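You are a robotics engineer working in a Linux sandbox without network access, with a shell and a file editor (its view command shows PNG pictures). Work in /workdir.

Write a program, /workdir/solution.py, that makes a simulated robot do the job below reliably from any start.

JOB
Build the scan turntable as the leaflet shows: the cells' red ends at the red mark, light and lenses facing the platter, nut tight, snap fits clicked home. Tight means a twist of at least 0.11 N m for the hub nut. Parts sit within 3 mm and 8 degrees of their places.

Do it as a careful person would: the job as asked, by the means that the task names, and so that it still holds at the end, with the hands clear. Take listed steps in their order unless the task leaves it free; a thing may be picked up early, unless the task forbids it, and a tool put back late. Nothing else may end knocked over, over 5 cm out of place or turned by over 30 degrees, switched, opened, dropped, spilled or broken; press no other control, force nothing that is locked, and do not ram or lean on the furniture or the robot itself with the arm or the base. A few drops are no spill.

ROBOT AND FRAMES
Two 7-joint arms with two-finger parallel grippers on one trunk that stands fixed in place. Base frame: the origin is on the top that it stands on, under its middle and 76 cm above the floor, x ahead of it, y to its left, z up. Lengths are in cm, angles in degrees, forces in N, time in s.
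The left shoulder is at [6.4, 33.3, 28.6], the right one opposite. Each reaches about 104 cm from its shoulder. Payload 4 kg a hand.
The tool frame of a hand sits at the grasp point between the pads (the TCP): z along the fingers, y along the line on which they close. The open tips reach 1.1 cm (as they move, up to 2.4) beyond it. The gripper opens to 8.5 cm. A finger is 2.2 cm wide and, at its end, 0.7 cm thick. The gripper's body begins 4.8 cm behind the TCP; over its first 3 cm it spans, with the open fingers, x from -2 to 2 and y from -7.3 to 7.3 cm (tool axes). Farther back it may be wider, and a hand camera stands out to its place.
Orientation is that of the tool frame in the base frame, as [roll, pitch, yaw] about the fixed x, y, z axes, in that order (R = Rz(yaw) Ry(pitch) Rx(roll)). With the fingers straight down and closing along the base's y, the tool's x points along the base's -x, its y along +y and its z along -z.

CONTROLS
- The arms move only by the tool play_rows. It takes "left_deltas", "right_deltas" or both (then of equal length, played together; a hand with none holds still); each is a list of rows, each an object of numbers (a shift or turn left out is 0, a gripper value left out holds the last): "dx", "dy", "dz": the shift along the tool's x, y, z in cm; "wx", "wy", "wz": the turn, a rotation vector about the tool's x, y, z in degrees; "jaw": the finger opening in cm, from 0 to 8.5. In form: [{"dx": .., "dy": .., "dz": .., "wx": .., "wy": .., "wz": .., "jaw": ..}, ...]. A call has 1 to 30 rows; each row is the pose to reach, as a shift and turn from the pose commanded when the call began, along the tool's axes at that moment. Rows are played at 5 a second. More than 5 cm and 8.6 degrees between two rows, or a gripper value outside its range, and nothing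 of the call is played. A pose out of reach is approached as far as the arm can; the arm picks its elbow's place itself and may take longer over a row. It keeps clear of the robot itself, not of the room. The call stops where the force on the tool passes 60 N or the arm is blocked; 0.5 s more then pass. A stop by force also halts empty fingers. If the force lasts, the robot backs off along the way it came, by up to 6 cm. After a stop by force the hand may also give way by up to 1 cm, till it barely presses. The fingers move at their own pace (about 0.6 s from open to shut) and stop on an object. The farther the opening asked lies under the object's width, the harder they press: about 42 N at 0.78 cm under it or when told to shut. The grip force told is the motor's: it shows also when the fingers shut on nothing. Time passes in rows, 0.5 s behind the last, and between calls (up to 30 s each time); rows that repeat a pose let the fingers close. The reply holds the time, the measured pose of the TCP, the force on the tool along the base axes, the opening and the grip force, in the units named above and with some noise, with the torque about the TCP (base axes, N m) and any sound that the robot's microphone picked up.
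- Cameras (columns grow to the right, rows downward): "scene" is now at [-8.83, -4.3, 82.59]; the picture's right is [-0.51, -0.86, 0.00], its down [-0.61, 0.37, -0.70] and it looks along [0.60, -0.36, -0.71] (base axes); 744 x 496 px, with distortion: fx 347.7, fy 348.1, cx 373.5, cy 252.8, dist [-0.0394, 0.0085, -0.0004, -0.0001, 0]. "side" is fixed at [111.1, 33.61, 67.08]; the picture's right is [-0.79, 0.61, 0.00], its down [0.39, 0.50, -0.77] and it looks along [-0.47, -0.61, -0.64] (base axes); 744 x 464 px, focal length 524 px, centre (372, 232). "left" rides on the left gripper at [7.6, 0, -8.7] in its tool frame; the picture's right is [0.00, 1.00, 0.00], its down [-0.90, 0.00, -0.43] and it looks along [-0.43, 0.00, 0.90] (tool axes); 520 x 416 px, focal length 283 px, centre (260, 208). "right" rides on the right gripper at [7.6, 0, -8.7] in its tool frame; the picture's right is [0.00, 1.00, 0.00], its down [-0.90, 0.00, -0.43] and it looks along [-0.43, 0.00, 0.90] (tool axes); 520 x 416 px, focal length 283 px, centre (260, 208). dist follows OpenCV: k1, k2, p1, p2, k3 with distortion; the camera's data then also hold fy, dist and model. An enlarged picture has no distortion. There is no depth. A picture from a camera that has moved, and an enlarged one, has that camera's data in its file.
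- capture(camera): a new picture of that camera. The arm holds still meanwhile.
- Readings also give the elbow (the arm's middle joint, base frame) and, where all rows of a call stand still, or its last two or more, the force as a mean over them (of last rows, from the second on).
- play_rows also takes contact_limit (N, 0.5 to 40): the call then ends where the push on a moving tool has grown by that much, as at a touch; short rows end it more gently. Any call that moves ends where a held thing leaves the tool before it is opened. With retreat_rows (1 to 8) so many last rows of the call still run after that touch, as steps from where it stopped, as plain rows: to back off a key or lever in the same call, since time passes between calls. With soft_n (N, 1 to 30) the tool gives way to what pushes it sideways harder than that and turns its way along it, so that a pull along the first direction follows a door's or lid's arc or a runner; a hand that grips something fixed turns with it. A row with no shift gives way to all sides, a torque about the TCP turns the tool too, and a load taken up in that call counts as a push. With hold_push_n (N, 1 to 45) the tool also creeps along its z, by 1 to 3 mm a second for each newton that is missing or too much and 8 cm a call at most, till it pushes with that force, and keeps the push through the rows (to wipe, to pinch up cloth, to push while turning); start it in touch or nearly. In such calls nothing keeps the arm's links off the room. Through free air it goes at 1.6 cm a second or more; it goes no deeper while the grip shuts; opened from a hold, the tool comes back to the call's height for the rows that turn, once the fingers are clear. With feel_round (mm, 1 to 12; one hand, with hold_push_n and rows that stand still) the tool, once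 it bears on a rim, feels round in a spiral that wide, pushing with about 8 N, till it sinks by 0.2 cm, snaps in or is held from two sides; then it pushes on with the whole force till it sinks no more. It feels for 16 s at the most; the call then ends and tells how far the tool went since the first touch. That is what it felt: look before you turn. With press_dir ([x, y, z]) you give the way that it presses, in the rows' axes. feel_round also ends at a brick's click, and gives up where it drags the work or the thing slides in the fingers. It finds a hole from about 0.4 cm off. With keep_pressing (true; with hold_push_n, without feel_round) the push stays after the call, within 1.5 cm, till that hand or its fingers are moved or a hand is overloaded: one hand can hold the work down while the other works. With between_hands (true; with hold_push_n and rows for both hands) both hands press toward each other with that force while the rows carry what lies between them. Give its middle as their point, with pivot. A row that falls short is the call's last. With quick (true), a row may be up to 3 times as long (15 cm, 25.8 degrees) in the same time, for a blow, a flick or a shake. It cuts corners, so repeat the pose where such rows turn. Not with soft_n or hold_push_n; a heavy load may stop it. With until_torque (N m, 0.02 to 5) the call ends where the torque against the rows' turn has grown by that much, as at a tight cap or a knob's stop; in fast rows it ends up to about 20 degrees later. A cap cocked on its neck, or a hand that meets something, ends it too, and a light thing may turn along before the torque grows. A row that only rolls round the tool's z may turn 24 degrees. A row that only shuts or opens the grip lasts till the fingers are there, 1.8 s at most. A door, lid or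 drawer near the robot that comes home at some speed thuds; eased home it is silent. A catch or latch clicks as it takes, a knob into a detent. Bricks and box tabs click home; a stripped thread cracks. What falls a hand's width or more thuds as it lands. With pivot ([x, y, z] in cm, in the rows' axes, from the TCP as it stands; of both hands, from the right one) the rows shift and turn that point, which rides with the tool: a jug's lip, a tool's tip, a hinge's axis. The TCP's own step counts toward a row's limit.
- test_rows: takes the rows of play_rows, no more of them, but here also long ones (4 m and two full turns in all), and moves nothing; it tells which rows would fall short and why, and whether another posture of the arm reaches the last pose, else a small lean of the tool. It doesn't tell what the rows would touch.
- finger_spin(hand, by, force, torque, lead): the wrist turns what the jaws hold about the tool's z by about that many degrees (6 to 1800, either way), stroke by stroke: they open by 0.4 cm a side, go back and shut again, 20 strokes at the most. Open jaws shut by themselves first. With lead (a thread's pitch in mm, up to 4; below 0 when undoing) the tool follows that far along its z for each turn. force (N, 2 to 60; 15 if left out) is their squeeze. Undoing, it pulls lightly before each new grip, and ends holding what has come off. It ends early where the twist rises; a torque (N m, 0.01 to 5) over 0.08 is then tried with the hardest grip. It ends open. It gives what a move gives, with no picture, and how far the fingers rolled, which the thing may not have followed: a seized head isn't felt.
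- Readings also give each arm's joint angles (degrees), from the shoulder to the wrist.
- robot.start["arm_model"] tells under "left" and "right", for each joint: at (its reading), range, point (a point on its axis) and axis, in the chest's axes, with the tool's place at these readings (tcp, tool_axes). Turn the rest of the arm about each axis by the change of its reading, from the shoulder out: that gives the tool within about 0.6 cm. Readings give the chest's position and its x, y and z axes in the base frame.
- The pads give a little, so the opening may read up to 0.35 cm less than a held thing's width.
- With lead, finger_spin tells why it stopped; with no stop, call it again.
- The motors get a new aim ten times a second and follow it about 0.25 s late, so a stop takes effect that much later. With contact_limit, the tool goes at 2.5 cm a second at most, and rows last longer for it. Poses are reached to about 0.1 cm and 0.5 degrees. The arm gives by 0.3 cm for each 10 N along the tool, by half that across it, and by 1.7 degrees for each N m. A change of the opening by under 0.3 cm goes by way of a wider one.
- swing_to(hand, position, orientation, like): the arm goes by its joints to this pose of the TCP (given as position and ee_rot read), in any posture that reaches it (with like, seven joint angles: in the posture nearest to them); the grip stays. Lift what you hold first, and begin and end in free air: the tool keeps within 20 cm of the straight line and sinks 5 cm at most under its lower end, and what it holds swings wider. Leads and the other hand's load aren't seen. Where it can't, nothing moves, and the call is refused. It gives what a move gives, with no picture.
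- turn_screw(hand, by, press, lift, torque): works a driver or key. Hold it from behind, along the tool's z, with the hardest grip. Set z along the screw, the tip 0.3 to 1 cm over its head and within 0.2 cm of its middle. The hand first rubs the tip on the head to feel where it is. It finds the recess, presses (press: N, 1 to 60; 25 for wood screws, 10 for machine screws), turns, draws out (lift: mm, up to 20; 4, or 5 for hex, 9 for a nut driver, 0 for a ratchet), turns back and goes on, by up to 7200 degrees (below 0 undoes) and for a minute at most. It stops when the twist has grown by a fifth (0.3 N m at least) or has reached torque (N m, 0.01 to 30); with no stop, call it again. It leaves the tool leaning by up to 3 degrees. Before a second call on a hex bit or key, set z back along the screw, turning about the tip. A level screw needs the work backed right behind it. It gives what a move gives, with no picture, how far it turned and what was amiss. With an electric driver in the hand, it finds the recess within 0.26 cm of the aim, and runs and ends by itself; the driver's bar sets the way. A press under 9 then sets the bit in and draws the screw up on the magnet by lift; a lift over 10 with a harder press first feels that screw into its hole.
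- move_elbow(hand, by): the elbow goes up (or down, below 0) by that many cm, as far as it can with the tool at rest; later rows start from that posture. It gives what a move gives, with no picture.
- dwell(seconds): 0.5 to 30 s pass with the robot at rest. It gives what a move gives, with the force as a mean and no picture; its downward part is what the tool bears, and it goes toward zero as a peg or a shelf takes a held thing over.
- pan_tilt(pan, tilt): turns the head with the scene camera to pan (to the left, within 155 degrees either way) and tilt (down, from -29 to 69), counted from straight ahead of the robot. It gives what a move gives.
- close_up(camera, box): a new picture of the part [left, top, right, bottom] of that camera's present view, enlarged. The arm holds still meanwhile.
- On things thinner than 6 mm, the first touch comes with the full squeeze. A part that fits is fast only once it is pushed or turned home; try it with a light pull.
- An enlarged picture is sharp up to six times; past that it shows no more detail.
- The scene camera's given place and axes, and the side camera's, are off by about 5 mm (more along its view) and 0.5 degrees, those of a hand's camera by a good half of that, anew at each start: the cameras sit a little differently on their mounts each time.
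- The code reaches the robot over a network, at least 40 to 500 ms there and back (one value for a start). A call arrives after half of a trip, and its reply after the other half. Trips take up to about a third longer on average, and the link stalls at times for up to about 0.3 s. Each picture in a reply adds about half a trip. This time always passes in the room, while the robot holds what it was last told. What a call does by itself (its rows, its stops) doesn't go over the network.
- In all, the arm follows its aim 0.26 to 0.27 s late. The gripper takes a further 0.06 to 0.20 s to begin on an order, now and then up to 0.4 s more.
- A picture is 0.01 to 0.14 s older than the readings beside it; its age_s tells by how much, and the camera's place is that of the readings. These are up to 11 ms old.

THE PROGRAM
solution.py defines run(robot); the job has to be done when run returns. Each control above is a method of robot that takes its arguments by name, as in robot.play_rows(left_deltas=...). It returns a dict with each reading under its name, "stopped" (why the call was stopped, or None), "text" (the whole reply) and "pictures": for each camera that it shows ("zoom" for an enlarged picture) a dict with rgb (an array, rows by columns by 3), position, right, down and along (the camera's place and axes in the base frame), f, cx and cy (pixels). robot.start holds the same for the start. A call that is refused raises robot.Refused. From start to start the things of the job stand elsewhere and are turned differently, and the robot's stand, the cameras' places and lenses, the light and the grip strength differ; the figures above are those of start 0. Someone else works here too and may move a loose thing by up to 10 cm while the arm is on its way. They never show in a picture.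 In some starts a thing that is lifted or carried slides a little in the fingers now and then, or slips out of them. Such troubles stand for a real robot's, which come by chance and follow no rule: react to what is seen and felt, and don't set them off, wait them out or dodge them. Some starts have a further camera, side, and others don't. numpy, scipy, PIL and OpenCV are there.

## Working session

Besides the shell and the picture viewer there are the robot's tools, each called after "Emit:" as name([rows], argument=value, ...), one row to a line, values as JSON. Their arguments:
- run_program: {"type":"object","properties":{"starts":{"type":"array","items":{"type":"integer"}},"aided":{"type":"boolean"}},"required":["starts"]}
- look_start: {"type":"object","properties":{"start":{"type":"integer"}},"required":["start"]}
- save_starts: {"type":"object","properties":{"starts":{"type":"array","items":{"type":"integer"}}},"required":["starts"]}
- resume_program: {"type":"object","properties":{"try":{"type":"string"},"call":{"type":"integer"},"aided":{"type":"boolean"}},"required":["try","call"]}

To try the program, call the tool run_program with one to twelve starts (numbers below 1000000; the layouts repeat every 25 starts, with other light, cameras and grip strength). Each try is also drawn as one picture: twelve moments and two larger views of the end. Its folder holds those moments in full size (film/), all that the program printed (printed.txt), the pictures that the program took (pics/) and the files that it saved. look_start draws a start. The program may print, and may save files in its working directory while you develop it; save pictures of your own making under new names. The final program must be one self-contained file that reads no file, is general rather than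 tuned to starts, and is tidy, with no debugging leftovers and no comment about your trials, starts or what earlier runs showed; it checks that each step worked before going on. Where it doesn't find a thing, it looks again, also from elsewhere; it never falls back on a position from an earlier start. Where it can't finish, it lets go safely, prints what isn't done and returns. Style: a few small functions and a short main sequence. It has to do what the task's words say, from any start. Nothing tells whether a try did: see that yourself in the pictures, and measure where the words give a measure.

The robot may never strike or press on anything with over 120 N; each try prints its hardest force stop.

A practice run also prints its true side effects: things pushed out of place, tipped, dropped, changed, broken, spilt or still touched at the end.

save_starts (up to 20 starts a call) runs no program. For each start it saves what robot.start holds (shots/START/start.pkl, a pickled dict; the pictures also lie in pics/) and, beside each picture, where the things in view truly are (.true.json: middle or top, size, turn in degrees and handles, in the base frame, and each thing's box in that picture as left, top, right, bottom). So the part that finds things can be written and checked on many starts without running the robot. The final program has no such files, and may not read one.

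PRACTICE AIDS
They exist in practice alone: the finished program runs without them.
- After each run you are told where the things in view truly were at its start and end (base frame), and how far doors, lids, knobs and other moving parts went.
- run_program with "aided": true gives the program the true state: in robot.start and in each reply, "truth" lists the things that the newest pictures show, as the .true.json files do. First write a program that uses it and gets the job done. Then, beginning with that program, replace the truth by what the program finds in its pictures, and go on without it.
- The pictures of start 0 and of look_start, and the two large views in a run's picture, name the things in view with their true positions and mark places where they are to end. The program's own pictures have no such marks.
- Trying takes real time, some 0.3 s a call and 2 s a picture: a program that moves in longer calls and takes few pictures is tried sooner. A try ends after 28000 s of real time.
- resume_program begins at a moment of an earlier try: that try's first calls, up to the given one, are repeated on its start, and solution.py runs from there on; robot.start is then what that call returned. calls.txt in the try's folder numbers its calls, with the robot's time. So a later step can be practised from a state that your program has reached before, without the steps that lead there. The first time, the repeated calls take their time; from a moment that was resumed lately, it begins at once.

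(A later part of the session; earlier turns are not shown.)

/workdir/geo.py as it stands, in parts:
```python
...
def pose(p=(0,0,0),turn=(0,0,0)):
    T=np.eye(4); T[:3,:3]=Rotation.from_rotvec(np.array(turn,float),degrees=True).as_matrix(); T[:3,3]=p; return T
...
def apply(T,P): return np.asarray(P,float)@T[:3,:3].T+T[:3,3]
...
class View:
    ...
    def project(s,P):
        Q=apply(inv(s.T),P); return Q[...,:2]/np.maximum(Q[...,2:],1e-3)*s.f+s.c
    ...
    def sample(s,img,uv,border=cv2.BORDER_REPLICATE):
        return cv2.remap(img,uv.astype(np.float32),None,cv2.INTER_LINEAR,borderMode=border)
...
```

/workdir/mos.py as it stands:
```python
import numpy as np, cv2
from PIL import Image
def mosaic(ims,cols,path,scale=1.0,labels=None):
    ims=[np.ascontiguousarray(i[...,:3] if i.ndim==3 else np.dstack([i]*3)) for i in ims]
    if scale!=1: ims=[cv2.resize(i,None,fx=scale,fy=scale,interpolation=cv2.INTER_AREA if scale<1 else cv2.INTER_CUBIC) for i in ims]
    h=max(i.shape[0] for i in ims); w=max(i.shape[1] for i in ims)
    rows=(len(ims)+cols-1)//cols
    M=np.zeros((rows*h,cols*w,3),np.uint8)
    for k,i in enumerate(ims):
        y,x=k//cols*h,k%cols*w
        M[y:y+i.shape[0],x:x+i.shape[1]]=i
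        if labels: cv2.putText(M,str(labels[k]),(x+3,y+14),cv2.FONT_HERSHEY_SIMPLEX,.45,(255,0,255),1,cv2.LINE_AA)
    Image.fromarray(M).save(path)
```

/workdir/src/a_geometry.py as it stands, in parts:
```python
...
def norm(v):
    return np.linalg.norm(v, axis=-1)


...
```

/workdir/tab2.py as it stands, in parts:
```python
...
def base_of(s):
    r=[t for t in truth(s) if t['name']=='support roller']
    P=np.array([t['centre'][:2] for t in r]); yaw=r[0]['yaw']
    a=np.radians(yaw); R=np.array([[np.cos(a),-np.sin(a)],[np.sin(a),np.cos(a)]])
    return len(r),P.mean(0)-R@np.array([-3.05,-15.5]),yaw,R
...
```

```bash
cd /workdir && cat t2.py | head -40; cat t5.py | head -70; cat phys3.py | head -120
```

```text
from dimfit import *; import pickle; from mos import *
np.set_printoptions(precision=3,suppress=True,linewidth=200)
o=pickle.load(open('runs/008_start1/base.pkl','rb'))
V=[View(z) for z in o]
def build(px0,px1,py,pt,bx0,bx1,by,bh,bw,fx,fa,fb,fh,fw,sx,sa,sh,sw,cd,ch,sd,s1,td,s2,r0,r1,ft,fo,fi,fz,fl,pinx,pindx,piny,pd,ph,pd2,ph2,cy0,cy1,cdx,ct,co,ci,cz,cl,cxm):
    S=[box((px0,px1),2*py,(-pt,0))]
    S+=frame((bx0,bx1),2*by,(0,bh),bw)+frame((fx-fa/2,fx+fa/2),fb,(0,fh),fw)+frame((sx-sa/2,sx+sa/2),sa,(0,sh),sw)
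    S+=[cyl(cd,(0,ch)),cyl(sd,(ch,s1)),cyl(td,(s1,s2))]
    for a in (0,120,240):
        for r in (r0,r1):
            S+=moved([box(ft,(-fo,-fi),(0,fz)),box(ft,(fi,fo),(0,fz)),box(ft,2*fo,(0,fl))],pose(turn=[0,0,a])@pose([r,0,0]))
    for k in (-1,1):
        S+=[cyl(pd,(0,ph),at=(pinx+k*pindx,piny),n=12),cyl(pd2,(ph,ph2),at=(pinx+k*pindx,piny),n=12)]
        for y in (cy0,cy1):
            S+=moved([box(ct,(-co,-ci),(0,cz)),box(ct,(ci,co),(0,cz)),box(ct,2*co,(0,cl))],pose([cxm+k*cdx,y,0]))
    return S
dims=dict(px0=-18,px1=12.4,py=7.1,pt=.7,bx0=-17.5,bx1=-11.1,by=6.5,bh=2.4,bw=.2,fx=-7.8,fa=3.9,fb=5.1,fh=.6,fw=.3,sx=9.7,sa=2.8,sh=2.6,sw=.35,cd=2.2,ch=1.6,sd=1.0,s1=5,td=.6,s2=6.1,r0=3.9,r1=5.9,ft=.6,fo=.65,fi=.35,fz=1.8,fl=.8,pinx=-14.3,pindx=1.8,piny=-3.5,pd=1.0,ph=.5,pd2=.4,ph2=1.3,cy0=.85,cy1=4.15,cdx=1.8,ct=.5,co=1.05,ci=.8,cz=1.3,cl=.4,cxm=-14.3)
B=pose([53.33,-22.28,2.1],[0,0,45]); dims=pickle.load(open('basefit.pkl','rb'))[0]; dims['cl']=.1; dims['pt']=1.2
import sys
if len(sys.argv)>1:
  for v in V:
    T=np.eye(4); T[:3,:3]=v.pic['R']; T[:3,3]=v.pic['tcp']; v.given=v.T=T@MOUNT
d,M,Ts,C=dimfit(build,dims,[],V,B,dof=(0,1,2,5),fitmount=True,reaches=(.35,.3,.2,.15))
for v in V: v.given0=v.given; v.given=v.T
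C0=C
d,M,Ts,C=dimfit(build,dims,[k for k in dims if k not in ('pt','cl')],V,Ts[0],dof=(0,1,2,5),fitmount=True,reaches=(.2,.15,.15,.12,.1,.08,.06,.05,.04,.04),prior=5); C=C0@C
print(Ts[0],rotvec(Ts[0]),C[:3,3],rotvec(C))
if len(sys.argv)==1: pickle.dump((d,Ts[0],C),open('basefit2.pkl','wb'))
for k in range(7):
    _,_,T2,_=dimfit(build,d,[],V[4*k:4*k+4],Ts[0],dof=(0,1,2,5),reaches=(.1,.06,.04),verbose=False)
    E=inv(Ts[0])@T2[0]; print(k,E[:3,3],rotvec(E))
mosaic([draw(V[i],M,Ts[0],1.5) for i in (5,7,21,22)],2,'pics/m.png')
from dimfit import *; import pickle; from mos import *
np.set_printoptions(precision=2,suppress=True,linewidth=200)
o=pickle.load(open('runs/010_start2/parts.pkl','rb')); C=pickle.load(open('C2.pkl','rb'))
def mk(z):
    v=View(z)
    if 'R' in z:
        T=np.eye(4); T[:3,:3]=z['R']; T[:3,3]=z['tcp']; v.given=v.T=T@MOUNT@C
    return v
V=[mk(z) for z in o['camera']]
def tri(obs):
    A=np.zeros((3,3));b=np.zeros(3)
    for i,(u,v) in obs:
        d=unit(V[i].rays([(u-390*i)/.75,(v-1248)/.75])); M=np.eye(3)-np.outer(d,d); A+=M; b+=M@V[i].T[:3,3]
    return np.linalg.solve(A,b)
a=tri([(0,(129,1361)),(1,(461,1438)),(2,(912,1385)),(3,(1368,1343))]); b=tri([(0,(292,1413)),(1,(659,1391)),(2,(1057,1437)),(3,(1438,1463))])
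c=tri([(0,(220,1493)),(1,(658,1468)),(2,(973,1476)),(3,(1318,1473))]); d=tri([(0,(62,1444)),(1,(474,1505)),(2,(832,1428)),(3,(1237,1354))])
e=tri([(0,(107,1273)),(1,(444,1342))]); f=tri([(0,(261,1325)),(1,(635,1296))]); g=tri([(0,(67,1325)),(2,(862,1303))])
yaw=np.degrees(np.arctan2(*(a+b-c-d)[[1,0]])); T=pose(np.r_[((f+g)/2)[:2],0],[0,0,yaw]); print(yaw,T[:3,3])
for p in (a,b,c,d,e,f,g): print(apply(inv(T),p))
for obs in ([(0,(151,1418)),(1,(525,1460)),(2,(921,1425))],[(0,(211,1437)),(1,(597,1443)),(2,(975,1443))],[(0,(156,1458)),(1,(563,1478)),(2,(919,1450))],[(0,(112,1297)),(1,(448,1368))],[(0,(72,1347)),(2,(862,1320))]): print(apply(inv(T),tri(obs)))
def cam(a,b,h0,h,xf,xb,t0,t1,tw):
    lo=box(a,b,(h0,h0+1)).lower; up=box((xf,xb),b,(0,h)).upper
    tri=lambda z:[(t0,0,z),(t1,-tw,z),(t1,tw,z)]
    return [box(a,b,(0,h0)),Solid(lo,up),Solid(tri(h),tri(h+.01))]
d=dict(a=2.6,b=5.6,h0=1.1,h=3.7,xf=-2.4,xb=1.3,t0=-1.6,t1=.2,tw=1)
_,M,Ts,_=dimfit(cam,d,[],V[:4],T,reaches=(.4,.3,.2),gap=.12)
d,M,Ts,_=dimfit(cam,d,list(d),V[:4],Ts[0],reaches=(.4,.3,.2,.15,.1,.08,.06,.04,.04),prior=2,gap=.12); print(Ts[0][:3,3],rotvec(Ts[0]))
ims=[draw(v,M,Ts[0]) for v in V[:4]]
V=[mk(z) for z in o['camera mast']]
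def mast(a,h,sa,s1,sb,sh,bx,bw,b0,b1,sx):
    stud=lambda x,z:[box((x-sa/2,x+sa/2),sa,(z,z+s1)),Solid(box((x-sa/2,x+sa/2),sa,(0,z+s1)).upper,box((x-sb/2,x+sb/2),sb,(0,z+sh)).upper)]
    return [box(a,a,(0,h)),box((bx,-a/2),bw,(b0,b1))]+stud(0,h)+stud(sx,b1)
d=dict(a=2,h=12.5,sa=1.,s1=.65,sb=.7,sh=.9,bx=-3.6,bw=1.4,b0=7.7,b1=8.3,sx=-2.4)
W=[V[0],V[2],V[3]]
d,M,Ts,_=dimfit(mast,d,list(d),W,pose([58.039,3.69,0],[0,0,-178.85]),reaches=(.1,.08,.06,.04,.04),prior=2,gap=.1); print(Ts[0][:3,3],rotvec(Ts[0]))
for v in W[:]:
    im=draw(v,M,Ts[0],3); u,w=(v.project(apply(Ts[0],[-1,0,10.5]))*3).astype(int); u=min(max(u-260,0),1040); w=min(max(w-208,0),832); ims.append(im[w:w+416,u:u+520])
mosaic(ims,4,'pics/m.png',.8)
import sys; sys.path.insert(0,'/workdir')
from phys1 import *
def run(robot):
    L=Arm(robot,'left'); A=Arm(robot,'right')
    L.travel(pose([30,50,42],[0,0,180])@DOWN,height=42)
    A.swing(pose([45,-45,25],[0,0,160])@DOWN)
    def show(n): log(n,apply(inv(B),A.pose[:3,3]),'w',A.width,'F',A.force,notes(A.reply,50))
    P=lambda n:[pose([*t['centre'][:2],t['foot_top_z'][0]],[0,0,t['yaw']]) for t in truth(18) if t['name']==n][0]
    def tr(p=(-7.74,0,3)):
        log('   ',*[(t['name'][-5:],apply(inv(B),t['centre']),t['tilt']) for t in zoom(A,apply(B,p),4,'') if np.linalg.norm(t['centre']-apply(B,p))<4])
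    def settle(T):
        A.line(T,step=1)
        for k in range(6):
            if np.linalg.norm((A.pose-T)[:2,3])<.035: break
            A.play([T])
    def pick(name,w,tz,yaw):
        G=shift(z=tz)@spin(yaw)@DOWN@shift(z=-tip(w)); log('==',name)
        A.travel(shift(z=3)@P(name)@G,jaw=w+1.2,height=12); settle(shift(z=1)@P(name)@G); A.line(P(name)@G,step=.5); A.play([A.aim]*2,jaw=0); return G
    def press(Q,top,forces=(3,5,8,12)):
        A.line(shift(z=top+1)@A.aim); T=Q@shift(z=top+2.4)@spin(np.degrees(np.arctan2(-(inv(Q)@A.aim)[0,1],(inv(Q)@A.aim)[1,1])))@DOWN
        A.line(shift(z=1.2)@T); A.play([A.aim]*3,jaw=0); A.line(shift(z=-.2)@T,step=.2,contact_limit=2); show('top touch')
        for f in forces: A.play([A.aim]*5,hold_push_n=f); show('press %d'%f)
        A.line(shift(z=2)@A.aim)
    G=pick('gear motor',4.4,.75,0); GM=G; QM=Q=B@pose([-7.74,0,0],[0,0,180]); A.travel(shift(z=3)@Q@G,height=12); settle(shift(z=1)@Q@G)
    A.line(shift(z=-.2)@Q@G,step=.1,contact_limit=5); show('in'); A.play([A.aim]*2,jaw=5.4); A.line(shift(z=3)@A.aim)
    G=pick('drive wheel',2.4,.25,90); Q=B@pose([-7.74,0,1.9]); A.travel(shift(z=3)@Q@G,height=12); settle(shift(z=1.3)@Q@G)
    A.line(shift(z=.4)@Q@G,step=.1,contact_limit=3); show('engaged'); A.play([A.aim]*2,jaw=3.4); show('open'); tr()
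    press(Q,1.71); tr()
    log('-- pull until pop'); A.play([A.aim]*2,jaw=3.4); settle(shift(z=2.2)@Q@G); A.line(Q@G,step=.5); A.play([A.aim]*2,jaw=0); show('grip')
    for z in (.1,.2,.3,.4,.5,.6):
        A.play([shift(z=z)@Q@G]*3); show(z)
        if 'pop' in A.reply['text']: break
    A.play([A.aim]*2,jaw=3.4); show('open'); tr(); press(Q,1.71,(5,10,20)); tr()
    log('-- motor body'); A.travel(shift(z=4)@QM@GM,jaw=5.4,height=10); A.line(QM@GM,step=.5); A.play([A.aim]*2,jaw=0); show('grip')
    for f in (5,12): A.play([A.aim]*5,hold_push_n=f); show('press %d'%f)
    for up in (.6,1.5):
        A.line(shift(z=up)@QM@GM,step=.1,contact_limit=4); show('up')
        A.line(shift(z=-.2)@QM@GM,step=.1,contact_limit=6); show('down'); A.play([A.aim]*5,hold_push_n=8); show('press')
    A.play([A.aim]*2,jaw=5.4); A.line(shift(z=4)@A.aim)
    G=pick('control card',1.6,.45,180); Q=B@pose([-14.24,-3.6,.4],[0,0,180]); A.travel(shift(z=3)@Q@G,height=12); settle(shift(z=1.3)@Q@G)
    A.line(shift(z=-.1)@Q@G,step=.1,contact_limit=4); show('in'); A.play([A.aim]*5,hold_push_n=6); show('press'); A.play([A.aim]*2,jaw=2.6); A.line(shift(z=4)@A.aim); tr((-14.2,-3.6,2))
    G=pick('speed knob',2.2,.35,0); Q=B@pose([-14.24,-3.6,2.6]); A.travel(shift(z=3)@Q@G,height=12); settle(shift(z=1.4)@Q@G)
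    A.line(shift(z=.4)@Q@G,step=.1,contact_limit=3); show('engaged')
    if A.reply['stopped']: A.play([A.aim]*3,hold_push_n=4,feel_round=6); show('felt')
    A.play([A.aim]*2,jaw=3.2); show('open'); tr((-14.2,-3.6,3)); press(Q,1.8); tr((-14.2,-3.6,3))
```

```bash
cd /workdir && python -c "
import pickle
from mos import *
S=pickle.load(open('data/survey6.pkl','rb'))
mosaic([z['rgb'] for z in S],4,'pics/s6.png',.8,[z['tag'] for z in S])
print(S[3].keys()); print(S[3]['truth'][:2] if isinstance(S[3]['truth'],list) else S[3]['truth'])
"
```

```text
dict_keys(['position', 'right', 'down', 'along', 'f', 'cx', 'cy', 'age_s', 'rgb', 'tool', 'side', 'tag', 'truth', 'joints'])
[{'name': 'control card', 'centre': [79.4, 24.1, 2.6], 'size': [5.0, 4.0, 3.3], 'yaw': -113.0, 'tilt': 0, 'foot_top_z': [0.9, 4.2]}, {'name': 'support roller', 'centre': [60.8, 43.9, 2.1], 'size': [2.8, 2.2, 2.2], 'yaw': 135.0, 'tilt': 11, 'foot_top_z': [0.9, 3.4]}]
```

View /workdir/pics/s6.png

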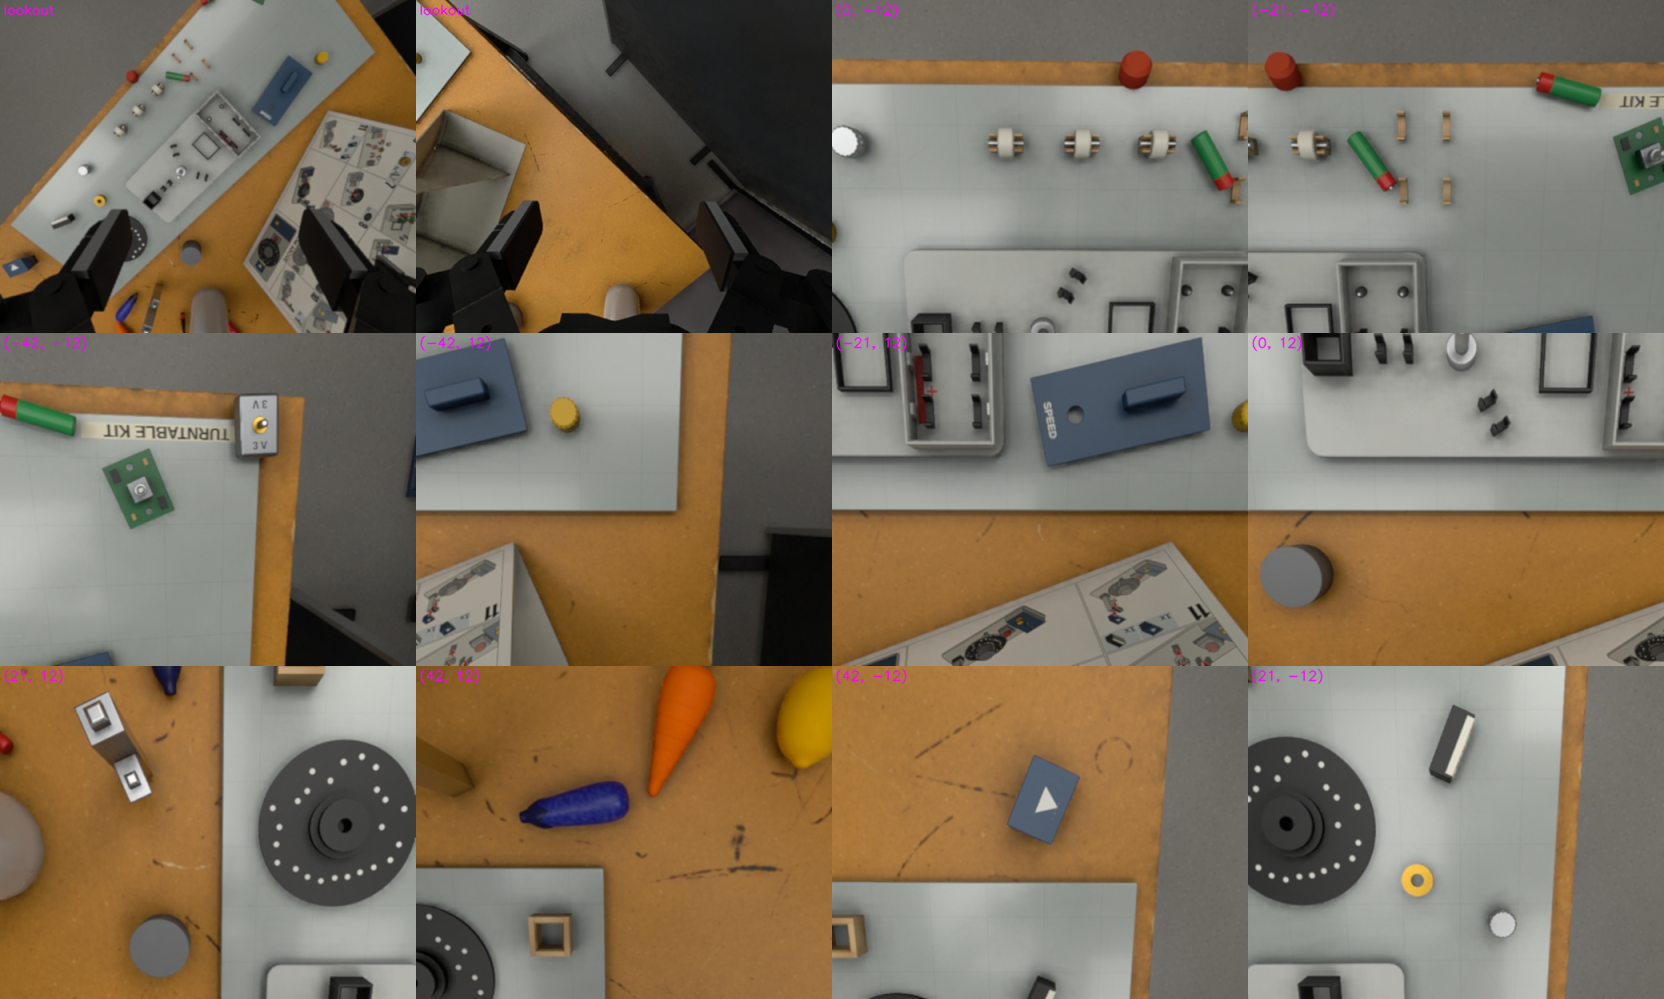

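Emit:
run_program(starts=[2,3,4,5,8,10,13,14,16,21,22,23], aided=true)

```text
start 2: the program ran to its end; ended at 53 s after 26 calls; force stops 0; side effects: none; picture: runs/021_start2/film.png
truly, at the start (base frame, cm): control card middle [25.5, -52.8, 2.6], turned 95.0 degrees; support roller middle [58.0, -39.6, 2.1], turned 45.0 degrees; support roller middle [62.2, -35.4, 2.1], turned 45.0 degrees; support roller middle [66.5, -31.1, 2.1], turned 45.0 degrees; thrust bush middle [65.3, -39.5, 1.1], turned 179.0 degrees; dotted platter middle [68.9, -4.6, 2.0], turned 45.0 degrees; gear motor middle [37.9, -60.1, 2.4], turned 162.0 degrees; drive wheel middle [37.8, -37.9, 1.8], turned 67.0 degrees; battery cell middle [52.7, -47.1, 1.9], turned 45.0 degrees; battery cell middle [49.2, -43.5, 1.9], turned 45.0 degrees; battery cover middle [34.1, -47.1, 2.2], turned -113.0 degrees; speed knob middle [27.3, -34.1, 1.8], turned -167.0 degrees; hub nut middle [71.3, -17.7, 1.9], turned -7.0 degrees; prop stage middle [81.5, -19.8, 2.6], turned 66.0 degrees; camera mast middle [59.3, 3.7, 6.7], turned -179.0 degrees; fill light middle [83.8, 2.7, 1.9], turned 9.0 degrees
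truly, at the end (base frame, cm): control card middle [25.5, -52.8, 2.6], turned 95.0 degrees; support roller middle [58.0, -39.6, 2.1], turned 45.0 degrees; support roller middle [62.2, -35.4, 2.1], turned 45.0 degrees; support roller middle [66.5, -31.1, 2.1], turned 45.0 degrees; thrust bush middle [65.3, -39.5, 1.1], turned 179.0 degrees; dotted platter middle [68.9, -4.6, 2.0], turned 45.0 degrees; gear motor middle [37.9, -60.1, 2.4], turned 162.0 degrees; drive wheel middle [37.8, -37.9, 1.8], turned 67.0 degrees; battery cell middle [52.7, -47.1, 1.9], turned 45.0 degrees; battery cell middle [49.2, -43.5, 1.9], turned 45.0 degrees; battery cover middle [34.1, -47.1, 2.2], turned -113.0 degrees; speed knob middle [27.3, -34.1, 1.8], turned -167.0 degrees; hub nut middle [71.3, -17.7, 1.9], turned -7.0 degrees; prop stage middle [81.5, -19.8, 2.6], turned 66.0 degrees; camera mast middle [59.3, 3.7, 6.7], turned -179.0 degrees; fill light middle [83.8, 2.7, 1.9], turned 9.0 degrees

start 3: the program ran to its end; ended at 45 s after 26 calls; force stops 0; side effects: none; picture: runs/021_start3/film.png
truly, at the start (base frame, cm): control card middle [29.3, -68.8, 2.6], turned -147.0 degrees; support roller middle [54.5, -43.2, 2.1], turned 45.0 degrees; support roller middle [58.7, -38.9, 2.1], turned 45.0 degrees; support roller middle [62.9, -34.7, 2.1], turned 45.0 degrees; thrust bush middle [64.3, -40.6, 1.1], turned 90.0 degrees; dotted platter middle [66.4, -10.1, 2.0], turned 47.0 degrees; gear motor middle [27.7, -61.1, 2.4], turned 12.0 degrees; drive wheel middle [25.7, -35.6, 1.8], turned -49.0 degrees; battery cell middle [58.0, -45.3, 1.6], turned -126.0 degrees; battery cell middle [48.7, -46.6, 1.6], turned 70.0 degrees; battery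 cover middle [21.9, -44.4, 2.2], turned 12.0 degrees; speed knob middle [45.2, -52.8, 1.8], turned 69.0 degrees; hub nut middle [69.8, -22.6, 1.9], turned 45.0 degrees; prop stage middle [77.2, -23.6, 2.6], turned -77.0 degrees; camera mast middle [57.2, 6.0, 6.7], turned 54.0 degrees; fill light middle [82.8, -4.1, 1.9], turned -117.0 degrees
truly, at the end (base frame, cm): control card middle [29.3, -68.8, 2.6], turned -147.0 degrees; support roller middle [54.5, -43.2, 2.1], turned 45.0 degrees; support roller middle [58.7, -38.9, 2.1], turned 45.0 degrees; support roller middle [62.9, -34.7, 2.1], turned 45.0 degrees; thrust bush middle [64.3, -40.6, 1.1], turned 90.0 degrees; dotted platter middle [66.4, -10.1, 2.0], turned 47.0 degrees; gear motor middle [27.7, -61.1, 2.4], turned 12.0 degrees; drive wheel middle [25.7, -35.6, 1.8], turned -49.0 degrees; battery cell middle [58.0, -45.3, 1.6], turned -126.0 degrees; battery cell middle [48.7, -46.6, 1.6], turned 70.0 degrees; battery cover middle [21.9, -44.4, 2.2], turned 12.0 degrees; speed knob middle [45.2, -52.8, 1.8], turned 69.0 degrees; hub nut middle [69.8, -22.6, 1.9], turned 45.0 degrees; prop stage middle [77.2, -23.6, 2.6], turned -77.0 degrees; camera mast middle [57.2, 6.0, 6.7], turned 54.0 degrees; fill light middle [82.8, -4.1, 1.9], turned -117.0 degrees

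start 4: the program ran to its end; ended at 54 s after 26 calls; force stops 0; side effects: none; picture: runs/021_start4/film.png
truly, at the start (base frame, cm): control card middle [39.0, -40.4, 2.6], turned 104.0 degrees; support roller middle [58.0, -39.6, 2.1], turned 45.0 degrees; support roller middle [62.2, -35.4, 2.1], turned 45.0 degrees; support roller middle [66.5, -31.1, 2.1], turned 45.0 degrees; thrust bush middle [74.0, -13.9, 1.4], turned 75.0 degrees; dotted platter middle [63.4, 0.3, 2.0], turned 36.0 degrees; gear motor middle [22.8, -57.6, 2.3], turned -61.0 degrees; drive wheel middle [29.5, -53.7, 1.8], turned -173.0 degrees; battery cell middle [56.8, -45.9, 1.6], turned -84.0 degrees; battery cell middle [54.1, -38.1, 1.6], turned -130.0 degrees; battery cover middle [27.9, -34.7, 2.2], turned 107.0 degrees; speed knob middle [40.7, -57.0, 1.8], turned -5.0 degrees; hub nut middle [75.6, -20.2, 1.9], turned -85.0 degrees; prop stage middle [81.6, -14.7, 2.6], turned 49.0 degrees; camera mast middle [74.3, -6.0, 7.6], turned -160.0 degrees; fill light middle [85.9, -2.3, 1.9], turned 130.0 degrees
truly, at the end (base frame, cm): control card middle [39.0, -40.4, 2.6], turned 104.0 degrees; support roller middle [58.0, -39.6, 2.1], turned 45.0 degrees; support roller middle [62.2, -35.4, 2.1], turned 45.0 degrees; support roller middle [66.5, -31.1, 2.1], turned 45.0 degrees; thrust bush middle [74.0, -13.9, 1.4], turned 75.0 degrees; dotted platter middle [63.4, 0.3, 2.0], turned 36.0 degrees; gear motor middle [22.8, -57.6, 2.3], turned -61.0 degrees; drive wheel middle [29.5, -53.7, 1.8], turned -173.0 degrees; battery cell middle [56.8, -45.9, 1.6], turned -84.0 degrees; battery cell middle [54.1, -38.1, 1.6], turned -130.0 degrees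; battery cover middle [27.9, -34.7, 2.2], turned 107.0 degrees; speed knob middle [40.7, -57.0, 1.8], turned -5.0 degrees; hub nut middle [75.6, -20.2, 1.9], turned -85.0 degrees; prop stage middle [81.6, -14.7, 2.6], turned 49.0 degrees; camera mast middle [74.3, -6.0, 7.6], turned -160.0 degrees; fill light middle [85.9, -2.3, 1.9], turned 130.0 degrees

start 5: the program ran to its end; ended at 57 s after 26 calls; force stops 0; side effects: none; picture: runs/021_start5/film.png
truly, at the start (base frame, cm): control card middle [20.6, -66.3, 2.6], turned -8.0 degrees; support roller middle [54.5, -50.2, 2.1], turned 45.0 degrees; support roller middle [58.7, -46.0, 2.1], turned 45.0 degrees; support roller middle [62.9, -41.8, 2.1], turned 45.0 degrees; thrust bush middle [67.9, -26.4, 1.4], turned -86.0 degrees; dotted platter middle [65.4, -15.2, 2.0], turned 45.0 degrees; gear motor middle [30.5, -50.9, 2.4], turned -42.0 degrees; drive wheel middle [31.6, -74.9, 1.8], turned 131.0 degrees; battery cell middle [49.2, -57.7, 1.9], turned 45.0 degrees; battery cell middle [45.6, -54.1, 1.9], turned 45.0 degrees; battery cover middle [22.9, -42.5, 2.0], turned -159.0 degrees; speed knob middle [37.6, -75.0, 1.3], turned 92.0 degrees; hub nut middle [69.0, -33.4, 1.9], turned -138.0 degrees; prop stage middle [78.5, -30.3, 2.6], turned 172.0 degrees; camera mast middle [90.6, -6.9, 6.7], turned 86.0 degrees; fill light middle [86.2, -11.5, 1.7], turned -30.0 degrees
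truly, at the end (base frame, cm): control card middle [20.6, -66.3, 2.6], turned -8.0 degrees; support roller middle [54.5, -50.2, 2.1], turned 45.0 degrees; support roller middle [58.7, -46.0, 2.1], turned 45.0 degrees; support roller middle [62.9, -41.8, 2.1], turned 45.0 degrees; thrust bush middle [67.9, -26.4, 1.4], turned -86.0 degrees; dotted platter middle [65.4, -15.2, 2.0], turned 45.0 degrees; gear motor middle [30.5, -50.9, 2.4], turned -42.0 degrees; drive wheel middle [31.6, -74.9, 1.8], turned 131.0 degrees; battery cell middle [49.2, -57.7, 1.9], turned 45.0 degrees; battery cell middle [45.6, -54.1, 1.9], turned 45.0 degrees; battery cover middle [22.9, -42.5, 2.0], turned -159.0 degrees; speed knob middle [37.6, -75.0, 1.3], turned 92.0 degrees; hub nut middle [69.0, -33.4, 1.9], turned -138.0 degrees; prop stage middle [78.5, -30.3, 2.6], turned 172.0 degrees; camera mast middle [90.6, -6.9, 6.7], turned 86.0 degrees; fill light middle [86.2, -11.5, 1.7], turned -30.0 degrees

start 8: the program ran to its end; ended at 50 s after 26 calls; force stops 0; side effects: none; picture: runs/021_start8/film.png
truly, at the start (base frame, cm): control card middle [81.0, 15.4, 2.6], turned -77.0 degrees; support roller middle [60.8, 43.9, 2.1], turned 135.0 degrees; support roller middle [56.6, 48.1, 2.1], turned 135.0 degrees; support roller middle [52.3, 52.3, 2.1], turned 135.0 degrees; thrust bush middle [59.8, 51.9, 1.2], turned 54.0 degrees; dotted platter middle [25.8, 54.8, 2.0], turned 135.0 degrees; gear motor middle [76.7, 9.3, 2.4], turned -137.0 degrees; drive wheel middle [81.3, 31.0, 1.4], turned -112.0 degrees; battery cell middle [68.3, 38.6, 1.9], turned 135.0 degrees; battery cell middle [64.7, 35.0, 1.9], turned 135.0 degrees;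 battery cover middle [60.2, 23.3, 2.2], turned -45.0 degrees; speed knob middle [48.4, 19.2, 1.8], turned 93.0 degrees; hub nut middle [42.3, 57.6, 1.9], turned -175.0 degrees; prop stage middle [35.1, 62.4, 2.6], turned 161.0 degrees; camera mast middle [8.9, 73.2, 1.0], turned 29.0 degrees; fill light middle [18.2, 76.8, 1.0], turned -114.0 degrees
truly, at the end (base frame, cm): control card middle [81.0, 15.4, 2.6], turned -77.0 degrees; support roller middle [60.8, 43.9, 2.1], turned 135.0 degrees; support roller middle [56.6, 48.1, 2.1], turned 135.0 degrees; support roller middle [52.3, 52.3, 2.1], turned 135.0 degrees; thrust bush middle [59.8, 51.9, 1.2], turned 54.0 degrees; dotted platter middle [25.8, 54.8, 2.0], turned 135.0 degrees; gear motor middle [76.7, 9.3, 2.4], turned -137.0 degrees; drive wheel middle [81.3, 31.0, 1.4], turned -112.0 degrees; battery cell middle [68.3, 38.6, 1.9], turned 135.0 degrees; battery cell middle [64.7, 35.0, 1.9], turned 135.0 degrees; battery cover middle [60.2, 23.3, 2.2], turned -45.0 degrees; speed knob middle [48.4, 19.2, 1.8], turned 93.0 degrees; hub nut middle [42.3, 57.6, 1.9], turned -175.0 degrees; prop stage middle [35.1, 62.4, 2.6], turned 161.0 degrees; camera mast middle [8.9, 73.2, 1.0], turned 29.0 degrees; fill light middle [18.2, 76.8, 1.0], turned -114.0 degrees

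start 10: the program ran to its end; ended at 49 s after 26 calls; force stops 0; side effects: none; picture: runs/021_start10/film.png
truly, at the start (base frame, cm): control card middle [31.6, -60.7, 2.6], turned 135.0 degrees; support roller middle [58.0, -39.6, 2.1], turned 45.0 degrees; support roller middle [62.2, -35.4, 2.1], turned 45.0 degrees; support roller middle [66.5, -31.1, 2.1], turned 45.0 degrees; thrust bush middle [47.0, -6.0, 0.5], turned -140.0 degrees; dotted platter middle [70.1, -4.5, 2.0], turned 152.0 degrees; gear motor middle [32.9, -34.1, 2.4], turned 8.0 degrees; drive wheel middle [32.4, -49.1, 1.8], turned 40.0 degrees; battery cell middle [61.0, -42.4, 1.6], turned 62.0 degrees; battery cell middle [49.2, -43.5, 1.9], turned 45.0 degrees; battery cover middle [21.9, -41.9, 2.2], turned -174.0 degrees; speed knob middle [23.9, -61.0, 1.1], turned 129.0 degrees; hub nut middle [74.0, -23.5, 1.9], turned 19.0 degrees; prop stage middle [81.2, -12.7, 2.6], turned -91.0 degrees; camera mast middle [78.4, 4.9, 7.6], turned -126.0 degrees; fill light middle [85.0, 9.9, 1.0], turned 164.0 degrees
truly, at the end (base frame, cm): control card middle [31.6, -60.7, 2.6], turned 135.0 degrees; support roller middle [58.0, -39.6, 2.1], turned 45.0 degrees; support roller middle [62.2, -35.4, 2.1], turned 45.0 degrees; support roller middle [66.5, -31.1, 2.1], turned 45.0 degrees; thrust bush middle [47.0, -6.0, 0.5], turned -140.0 degrees; dotted platter middle [70.1, -4.5, 2.0], turned 152.0 degrees; gear motor middle [32.9, -34.1, 2.4], turned 8.0 degrees; drive wheel middle [32.4, -49.1, 1.8], turned 40.0 degrees; battery cell middle [61.0, -42.4, 1.6], turned 62.0 degrees; battery cell middle [49.2, -43.5, 1.9], turned 45.0 degrees; battery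 cover middle [21.9, -41.9, 2.2], turned -174.0 degrees; speed knob middle [23.9, -61.0, 1.1], turned 129.0 degrees; hub nut middle [74.0, -23.5, 1.9], turned 19.0 degrees; prop stage middle [81.2, -12.7, 2.6], turned -91.0 degrees; camera mast middle [78.4, 4.9, 7.6], turned -126.0 degrees; fill light middle [85.0, 9.9, 1.0], turned 164.0 degrees

start 13: the program ran to its end; ended at 56 s after 26 calls; force stops 0; side effects: none; picture: runs/021_start13/film.png
truly, at the start (base frame, cm): control card middle [31.4, -54.3, 2.6], turned 110.0 degrees; support roller middle [58.0, -39.6, 2.1], turned 45.0 degrees; support roller middle [62.2, -35.4, 2.1], turned 45.0 degrees; support roller middle [66.5, -31.1, 2.1], turned 45.0 degrees; thrust bush middle [68.4, -23.8, 1.4], turned -15.0 degrees; dotted platter middle [68.9, -4.6, 2.0], turned 45.0 degrees; gear motor middle [25.9, -32.5, 2.1], turned 59.0 degrees; drive wheel middle [51.8, -38.3, 1.8], turned 169.0 degrees; battery cell middle [59.3, -44.0, 1.6], turned -131.0 degrees; battery cell middle [49.2, -43.5, 1.9], turned 45.0 degrees; battery cover middle [20.5, -43.6, 2.2], turned 113.0 degrees; speed knob middle [33.3, -34.4, 1.8], turned -150.0 degrees; hub nut middle [73.7, -19.0, 1.9], turned -139.0 degrees; prop stage middle [95.7, 1.3, 1.7], turned 1.0 degrees; camera mast middle [55.5, 1.7, 6.7], turned -89.0 degrees; fill light middle [83.5, 0.5, 1.9], turned -33.0 degrees
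truly, at the end (base frame, cm): control card middle [31.4, -54.3, 2.6], turned 110.0 degrees; support roller middle [58.0, -39.6, 2.1], turned 45.0 degrees; support roller middle [62.2, -35.4, 2.1], turned 45.0 degrees; support roller middle [66.5, -31.1, 2.1], turned 45.0 degrees; thrust bush middle [68.4, -23.8, 1.4], turned -15.0 degrees; dotted platter middle [68.9, -4.6, 2.0], turned 45.0 degrees; gear motor middle [25.9, -32.5, 2.1], turned 59.0 degrees; drive wheel middle [51.8, -38.3, 1.8], turned 169.0 degrees; battery cell middle [59.3, -44.0, 1.6], turned -131.0 degrees; battery cell middle [49.2, -43.5, 1.9], turned 45.0 degrees; battery cover middle [20.5, -43.6, 2.2], turned 113.0 degrees; speed knob middle [33.3, -34.4, 1.8], turned -150.0 degrees; hub nut middle [73.7, -19.0, 1.9], turned -139.0 degrees; prop stage middle [95.7, 1.3, 1.7], turned 1.0 degrees; camera mast middle [55.5, 1.7, 6.7], turned -89.0 degrees; fill light middle [83.5, 0.5, 1.9], turned -33.0 degrees

start 14: the program ran to its end; ended at 50 s after 26 calls; force stops 0; side effects: none; picture: runs/021_start14/film.png
truly, at the start (base frame, cm): control card middle [40.6, -60.1, 2.6], turned -120.0 degrees; support roller middle [58.0, -39.6, 2.1], turned 45.0 degrees; support roller middle [62.2, -35.4, 2.1], turned 45.0 degrees; support roller middle [66.5, -31.1, 2.1], turned 45.0 degrees; thrust bush middle [60.9, -29.5, 1.4], turned 45.0 degrees; dotted platter middle [65.4, -2.6, 2.0], turned -4.0 degrees; gear motor middle [23.7, -52.2, 2.4], turned 82.0 degrees; drive wheel middle [33.1, -24.2, 0.9], turned -173.0 degrees; battery cell middle [49.0, -52.2, 1.6], turned 103.0 degrees; battery cell middle [39.0, -46.5, 1.6], turned -165.0 degrees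; battery cover middle [25.4, -37.8, 2.2], turned 89.0 degrees; speed knob middle [28.6, -66.1, 0.9], turned 21.0 degrees; hub nut middle [73.7, -18.1, 1.9], turned 119.0 degrees; prop stage middle [94.8, -3.9, 2.2], turned -94.0 degrees; camera mast middle [86.3, 13.2, 6.7], turned 21.0 degrees; fill light middle [82.0, -1.5, 1.9], turned 45.0 degrees
truly, at the end (base frame, cm): control card middle [40.6, -60.1, 2.6], turned -120.0 degrees; support roller middle [58.0, -39.6, 2.1], turned 45.0 degrees; support roller middle [62.2, -35.4, 2.1], turned 45.0 degrees; support roller middle [66.5, -31.1, 2.1], turned 45.0 degrees; thrust bush middle [60.9, -29.5, 1.4], turned 45.0 degrees; dotted platter middle [65.4, -2.6, 2.0], turned -4.0 degrees; gear motor middle [23.7, -52.2, 2.4], turned 82.0 degrees; drive wheel middle [33.1, -24.2, 0.9], turned -173.0 degrees; battery cell middle [49.0, -52.2, 1.6], turned 103.0 degrees; battery cell middle [39.0, -46.5, 1.6], turned -165.0 degrees; battery cover middle [25.4, -37.8, 2.2], turned 89.0 degrees; speed knob middle [28.6, -66.1, 0.9], turned 21.0 degrees; hub nut middle [73.7, -18.1, 1.9], turned 119.0 degrees; prop stage middle [94.8, -3.9, 2.2], turned -94.0 degrees; camera mast middle [86.3, 13.2, 6.7], turned 21.0 degrees; fill light middle [82.0, -1.5, 1.9], turned 45.0 degrees

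start 16: the program ran to its end; ended at 48 s after 26 calls; force stops 0; side effects: none; picture: runs/021_start16/film.png
truly, at the start (base frame, cm): control card middle [83.2, 22.6, 2.6], turned 66.0 degrees; support roller middle [60.8, 43.9, 2.1], turned 135.0 degrees; support roller middle [56.6, 48.1, 2.1], turned 135.0 degrees; support roller middle [52.4, 52.4, 2.1], turned 135.0 degrees; thrust bush middle [30.0, 72.7, 1.4], turned -163.0 degrees; dotted platter middle [23.1, 49.3, 2.0], turned 121.0 degrees; gear motor middle [76.4, 8.5, 2.4], turned -129.0 degrees; drive wheel middle [73.4, 21.1, 1.8], turned -67.0 degrees; battery cell middle [68.3, 38.6, 1.9], turned 135.0 degrees; battery cell middle [63.1, 36.8, 2.0], turned 122.0 degrees; battery cover middle [61.7, 9.4, 2.2], turned -178.0 degrees; speed knob middle [58.2, 39.0, 1.8], turned -131.0 degrees; hub nut middle [41.4, 55.7, 1.9], turned -30.0 degrees; prop stage middle [27.6, 82.1, 2.2], turned 154.0 degrees; camera mast middle [13.4, 57.0, 7.6], turned 126.0 degrees; fill light middle [19.2, 73.6, 1.6], turned 56.0 degrees
truly, at the end (base frame, cm): control card middle [83.2, 22.6, 2.6], turned 66.0 degrees; support roller middle [60.8, 43.9, 2.1], turned 135.0 degrees; support roller middle [56.6, 48.1, 2.1], turned 135.0 degrees; support roller middle [52.4, 52.4, 2.1], turned 135.0 degrees; thrust bush middle [30.0, 72.7, 1.4], turned -163.0 degrees; dotted platter middle [23.1, 49.3, 2.0], turned 121.0 degrees; gear motor middle [76.4, 8.5, 2.4], turned -129.0 degrees; drive wheel middle [73.4, 21.1, 1.8], turned -67.0 degrees; battery cell middle [68.3, 38.6, 1.9], turned 135.0 degrees; battery cell middle [63.1, 36.8, 2.0], turned 122.0 degrees; battery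 cover middle [61.7, 9.4, 2.2], turned -178.0 degrees; speed knob middle [58.2, 39.0, 1.8], turned -131.0 degrees; hub nut middle [41.4, 55.7, 1.9], turned -30.0 degrees; prop stage middle [27.6, 82.1, 2.2], turned 154.0 degrees; camera mast middle [13.4, 57.0, 7.6], turned 126.0 degrees; fill light middle [19.2, 73.6, 1.6], turned 56.0 degrees

start 21: the program ran to its end; ended at 48 s after 26 calls; force stops 0; side effects: none; picture: runs/021_start21/film.png
truly, at the start (base frame, cm): control card middle [80.5, 9.6, 2.3], turned 103.0 degrees; support roller middle [60.8, 43.9, 2.1], turned 135.0 degrees; support roller middle [56.6, 48.1, 2.1], turned 135.0 degrees; support roller middle [52.3, 52.3, 2.1], turned 135.0 degrees; thrust bush middle [25.2, 36.3, 0.5], turned -27.0 degrees; dotted platter middle [25.8, 54.8, 2.0], turned 135.0 degrees; gear motor middle [74.9, 19.6, 2.4], turned 107.0 degrees; drive wheel middle [46.4, 19.6, 1.4], turned -38.0 degrees; battery cell middle [74.7, 31.5, 1.6], turned -52.0 degrees; battery cell middle [70.0, 28.5, 1.6], turned 110.0 degrees; battery cover middle [64.6, 7.4, 2.2], turned 45.0 degrees; speed knob middle [68.5, 41.8, 1.8], turned 132.0 degrees; hub nut middle [45.4, 56.6, 1.9], turned 38.0 degrees; prop stage middle [35.3, 73.9, 2.6], turned -47.0 degrees; camera mast middle [35.7, 59.8, 7.6], turned 153.0 degrees; fill light middle [22.7, 67.8, 1.9], turned 135.0 degrees
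truly, at the end (base frame, cm): control card middle [80.5, 9.6, 2.3], turned 103.0 degrees; support roller middle [60.8, 43.9, 2.1], turned 135.0 degrees; support roller middle [56.6, 48.1, 2.1], turned 135.0 degrees; support roller middle [52.3, 52.3, 2.1], turned 135.0 degrees; thrust bush middle [25.2, 36.3, 0.5], turned -27.0 degrees; dotted platter middle [25.8, 54.8, 2.0], turned 135.0 degrees; gear motor middle [74.9, 19.6, 2.4], turned 107.0 degrees; drive wheel middle [46.4, 19.6, 1.4], turned -38.0 degrees; battery cell middle [74.7, 31.5, 1.6], turned -52.0 degrees; battery cell middle [70.0, 28.5, 1.6], turned 110.0 degrees; battery cover middle [64.6, 7.4, 2.2], turned 45.0 degrees; speed knob middle [68.5, 41.8, 1.8], turned 132.0 degrees; hub nut middle [45.4, 56.6, 1.9], turned 38.0 degrees; prop stage middle [35.3, 73.9, 2.6], turned -47.0 degrees; camera mast middle [35.7, 59.8, 7.6], turned 153.0 degrees; fill light middle [22.7, 67.8, 1.9], turned 135.0 degrees

start 22: the program ran to its end; ended at 53 s after 26 calls; force stops 0; side effects: none; picture: runs/021_start22/film.png
truly, at the start (base frame, cm): control card middle [81.2, 15.7, 2.6], turned -112.0 degrees; support roller middle [60.8, 43.9, 2.1], turned 135.0 degrees; support roller middle [56.6, 48.1, 2.1], turned 135.0 degrees; support roller middle [52.3, 52.3, 2.1], turned 135.0 degrees; thrust bush middle [48.4, 62.1, 1.4], turned 146.0 degrees; dotted platter middle [28.1, 55.5, 2.0], turned -24.0 degrees; gear motor middle [53.6, 14.3, 2.4], turned -164.0 degrees; drive wheel middle [84.3, 25.3, 1.8], turned 81.0 degrees; battery cell middle [73.4, 32.4, 1.6], turned 26.0 degrees; battery cell middle [59.8, 37.9, 1.6], turned -18.0 degrees; battery cover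 middle [72.2, 6.0, 2.2], turned -16.0 degrees; speed knob middle [59.6, 50.7, 1.8], turned 143.0 degrees; hub nut middle [44.8, 58.1, 1.9], turned 151.0 degrees; prop stage middle [35.7, 69.6, 2.6], turned -98.0 degrees; camera mast middle [11.2, 44.2, 6.7], turned 5.0 degrees; fill light middle [22.7, 67.8, 1.9], turned 135.0 degrees
truly, at the end (base frame, cm): control card middle [81.2, 15.7, 2.6], turned -112.0 degrees; support roller middle [60.8, 43.9, 2.1], turned 135.0 degrees; support roller middle [56.6, 48.1, 2.1], turned 135.0 degrees; support roller middle [52.3, 52.3, 2.1], turned 135.0 degrees; thrust bush middle [48.4, 62.1, 1.4], turned 146.0 degrees; dotted platter middle [28.1, 55.5, 2.0], turned -24.0 degrees; gear motor middle [53.6, 14.3, 2.4], turned -164.0 degrees; drive wheel middle [84.3, 25.3, 1.8], turned 81.0 degrees; battery cell middle [73.4, 32.4, 1.6], turned 26.0 degrees; battery cell middle [59.8, 37.9, 1.6], turned -18.0 degrees; battery cover middle [72.2, 6.0, 2.2], turned -16.0 degrees; speed knob middle [59.6, 50.7, 1.8], turned 143.0 degrees; hub nut middle [44.8, 58.1, 1.9], turned 151.0 degrees; prop stage middle [35.7, 69.6, 2.6], turned -98.0 degrees; camera mast middle [11.2, 44.2, 6.7], turned 5.0 degrees; fill light middle [22.7, 67.8, 1.9], turned 135.0 degrees

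start 23: the program ran to its end; ended at 53 s after 26 calls; force stops 0; side effects: none; picture: runs/021_start23/film.png
truly, at the start (base frame, cm): control card middle [19.2, -59.8, 2.6], turned 58.0 degrees; support roller middle [50.9, -39.6, 2.1], turned 45.0 degrees; support roller middle [55.2, -35.4, 2.1], turned 45.0 degrees; support roller middle [59.4, -31.2, 2.1], turned 45.0 degrees; thrust bush middle [48.2, -4.3, 1.2], turned -164.0 degrees; dotted platter middle [61.9, -4.6, 2.0], turned 45.0 degrees; gear motor middle [39.3, -55.2, 2.4], turned 40.0 degrees; drive wheel middle [55.3, -42.8, 1.4], turned -32.0 degrees; battery cell middle [45.6, -47.1, 1.9], turned 45.0 degrees; battery cell middle [42.1, -43.5, 1.9], turned 45.0 degrees; battery cover middle [23.1, -38.3, 2.2], turned 125.0 degrees; speed knob middle [31.8, -22.1, 1.8], turned -159.0 degrees; hub nut middle [70.4, -23.8, 1.9], turned 126.0 degrees; prop stage middle [65.8, -19.5, 2.6], turned -1.0 degrees; camera mast middle [76.3, 9.5, 6.7], turned -54.0 degrees; fill light middle [87.9, -3.5, 1.0], turned 175.0 degrees
truly, at the end (base frame, cm): control card middle [19.2, -59.8, 2.6], turned 58.0 degrees; support roller middle [50.9, -39.6, 2.1], turned 45.0 degrees; support roller middle [55.2, -35.4, 2.1], turned 45.0 degrees; support roller middle [59.4, -31.2, 2.1], turned 45.0 degrees; thrust bush middle [48.2, -4.3, 1.2], turned -164.0 degrees; dotted platter middle [61.9, -4.6, 2.0], turned 45.0 degrees; gear motor middle [39.3, -55.2, 2.4], turned 40.0 degrees; drive wheel middle [55.3, -42.8, 1.4], turned -32.0 degrees; battery cell middle [45.6, -47.1, 1.9], turned 45.0 degrees; battery cell middle [42.1, -43.5, 1.9], turned 45.0 degrees; battery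 cover middle [23.1, -38.3, 2.2], turned 125.0 degrees; speed knob middle [31.8, -22.1, 1.8], turned -159.0 degrees; hub nut middle [70.4, -23.8, 1.9], turned 126.0 degrees; prop stage middle [65.8, -19.5, 2.6], turned -1.0 degrees; camera mast middle [76.3, 9.5, 6.7], turned -54.0 degrees; fill light middle [87.9, -3.5, 1.0], turned 175.0 degrees
```

```bash
cd /workdir && cat > t6.py <<'E'
import pickle,sys
from geo import *; from mos import *; from tab2 import base_of
ims=[];lab=[]
for s in map(int,sys.argv[1:]):
    S=pickle.load(open(f'data/survey{s}.pkl','rb')); n,o,yaw,_=base_of(s%25); B=pose([*o,0],[0,0,yaw])
    X,Y=np.meshgrid(np.arange(-58,60,1/7),np.arange(27,-27,-1/7)); P=apply(B,np.dstack([X,Y,np.full_like(X,.9)]))
    out=np.zeros(X.shape+(3,),np.uint8); best=np.full(X.shape,1e9)
    for z in S[2:]:
        v=View(z); uv=v.project(P); ok=(uv[...,0]>0)&(uv[...,0]<519)&(uv[...,1]>0)&(uv[...,1]<415)
        c=np.where(ok,np.linalg.norm(uv-[260,208],axis=-1),1e10); m=c<best; best[m]=c[m]; out[m]=v.sample(cv2.GaussianBlur(v.rgb,(0,0),.7),uv)[m]
    ims.append(out); lab.append(s)
mosaic(ims,2,'pics/m.png',1,lab)
E
python t6.py 2 5 8 10 14 16 22 23
```

```text
(no output)
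```

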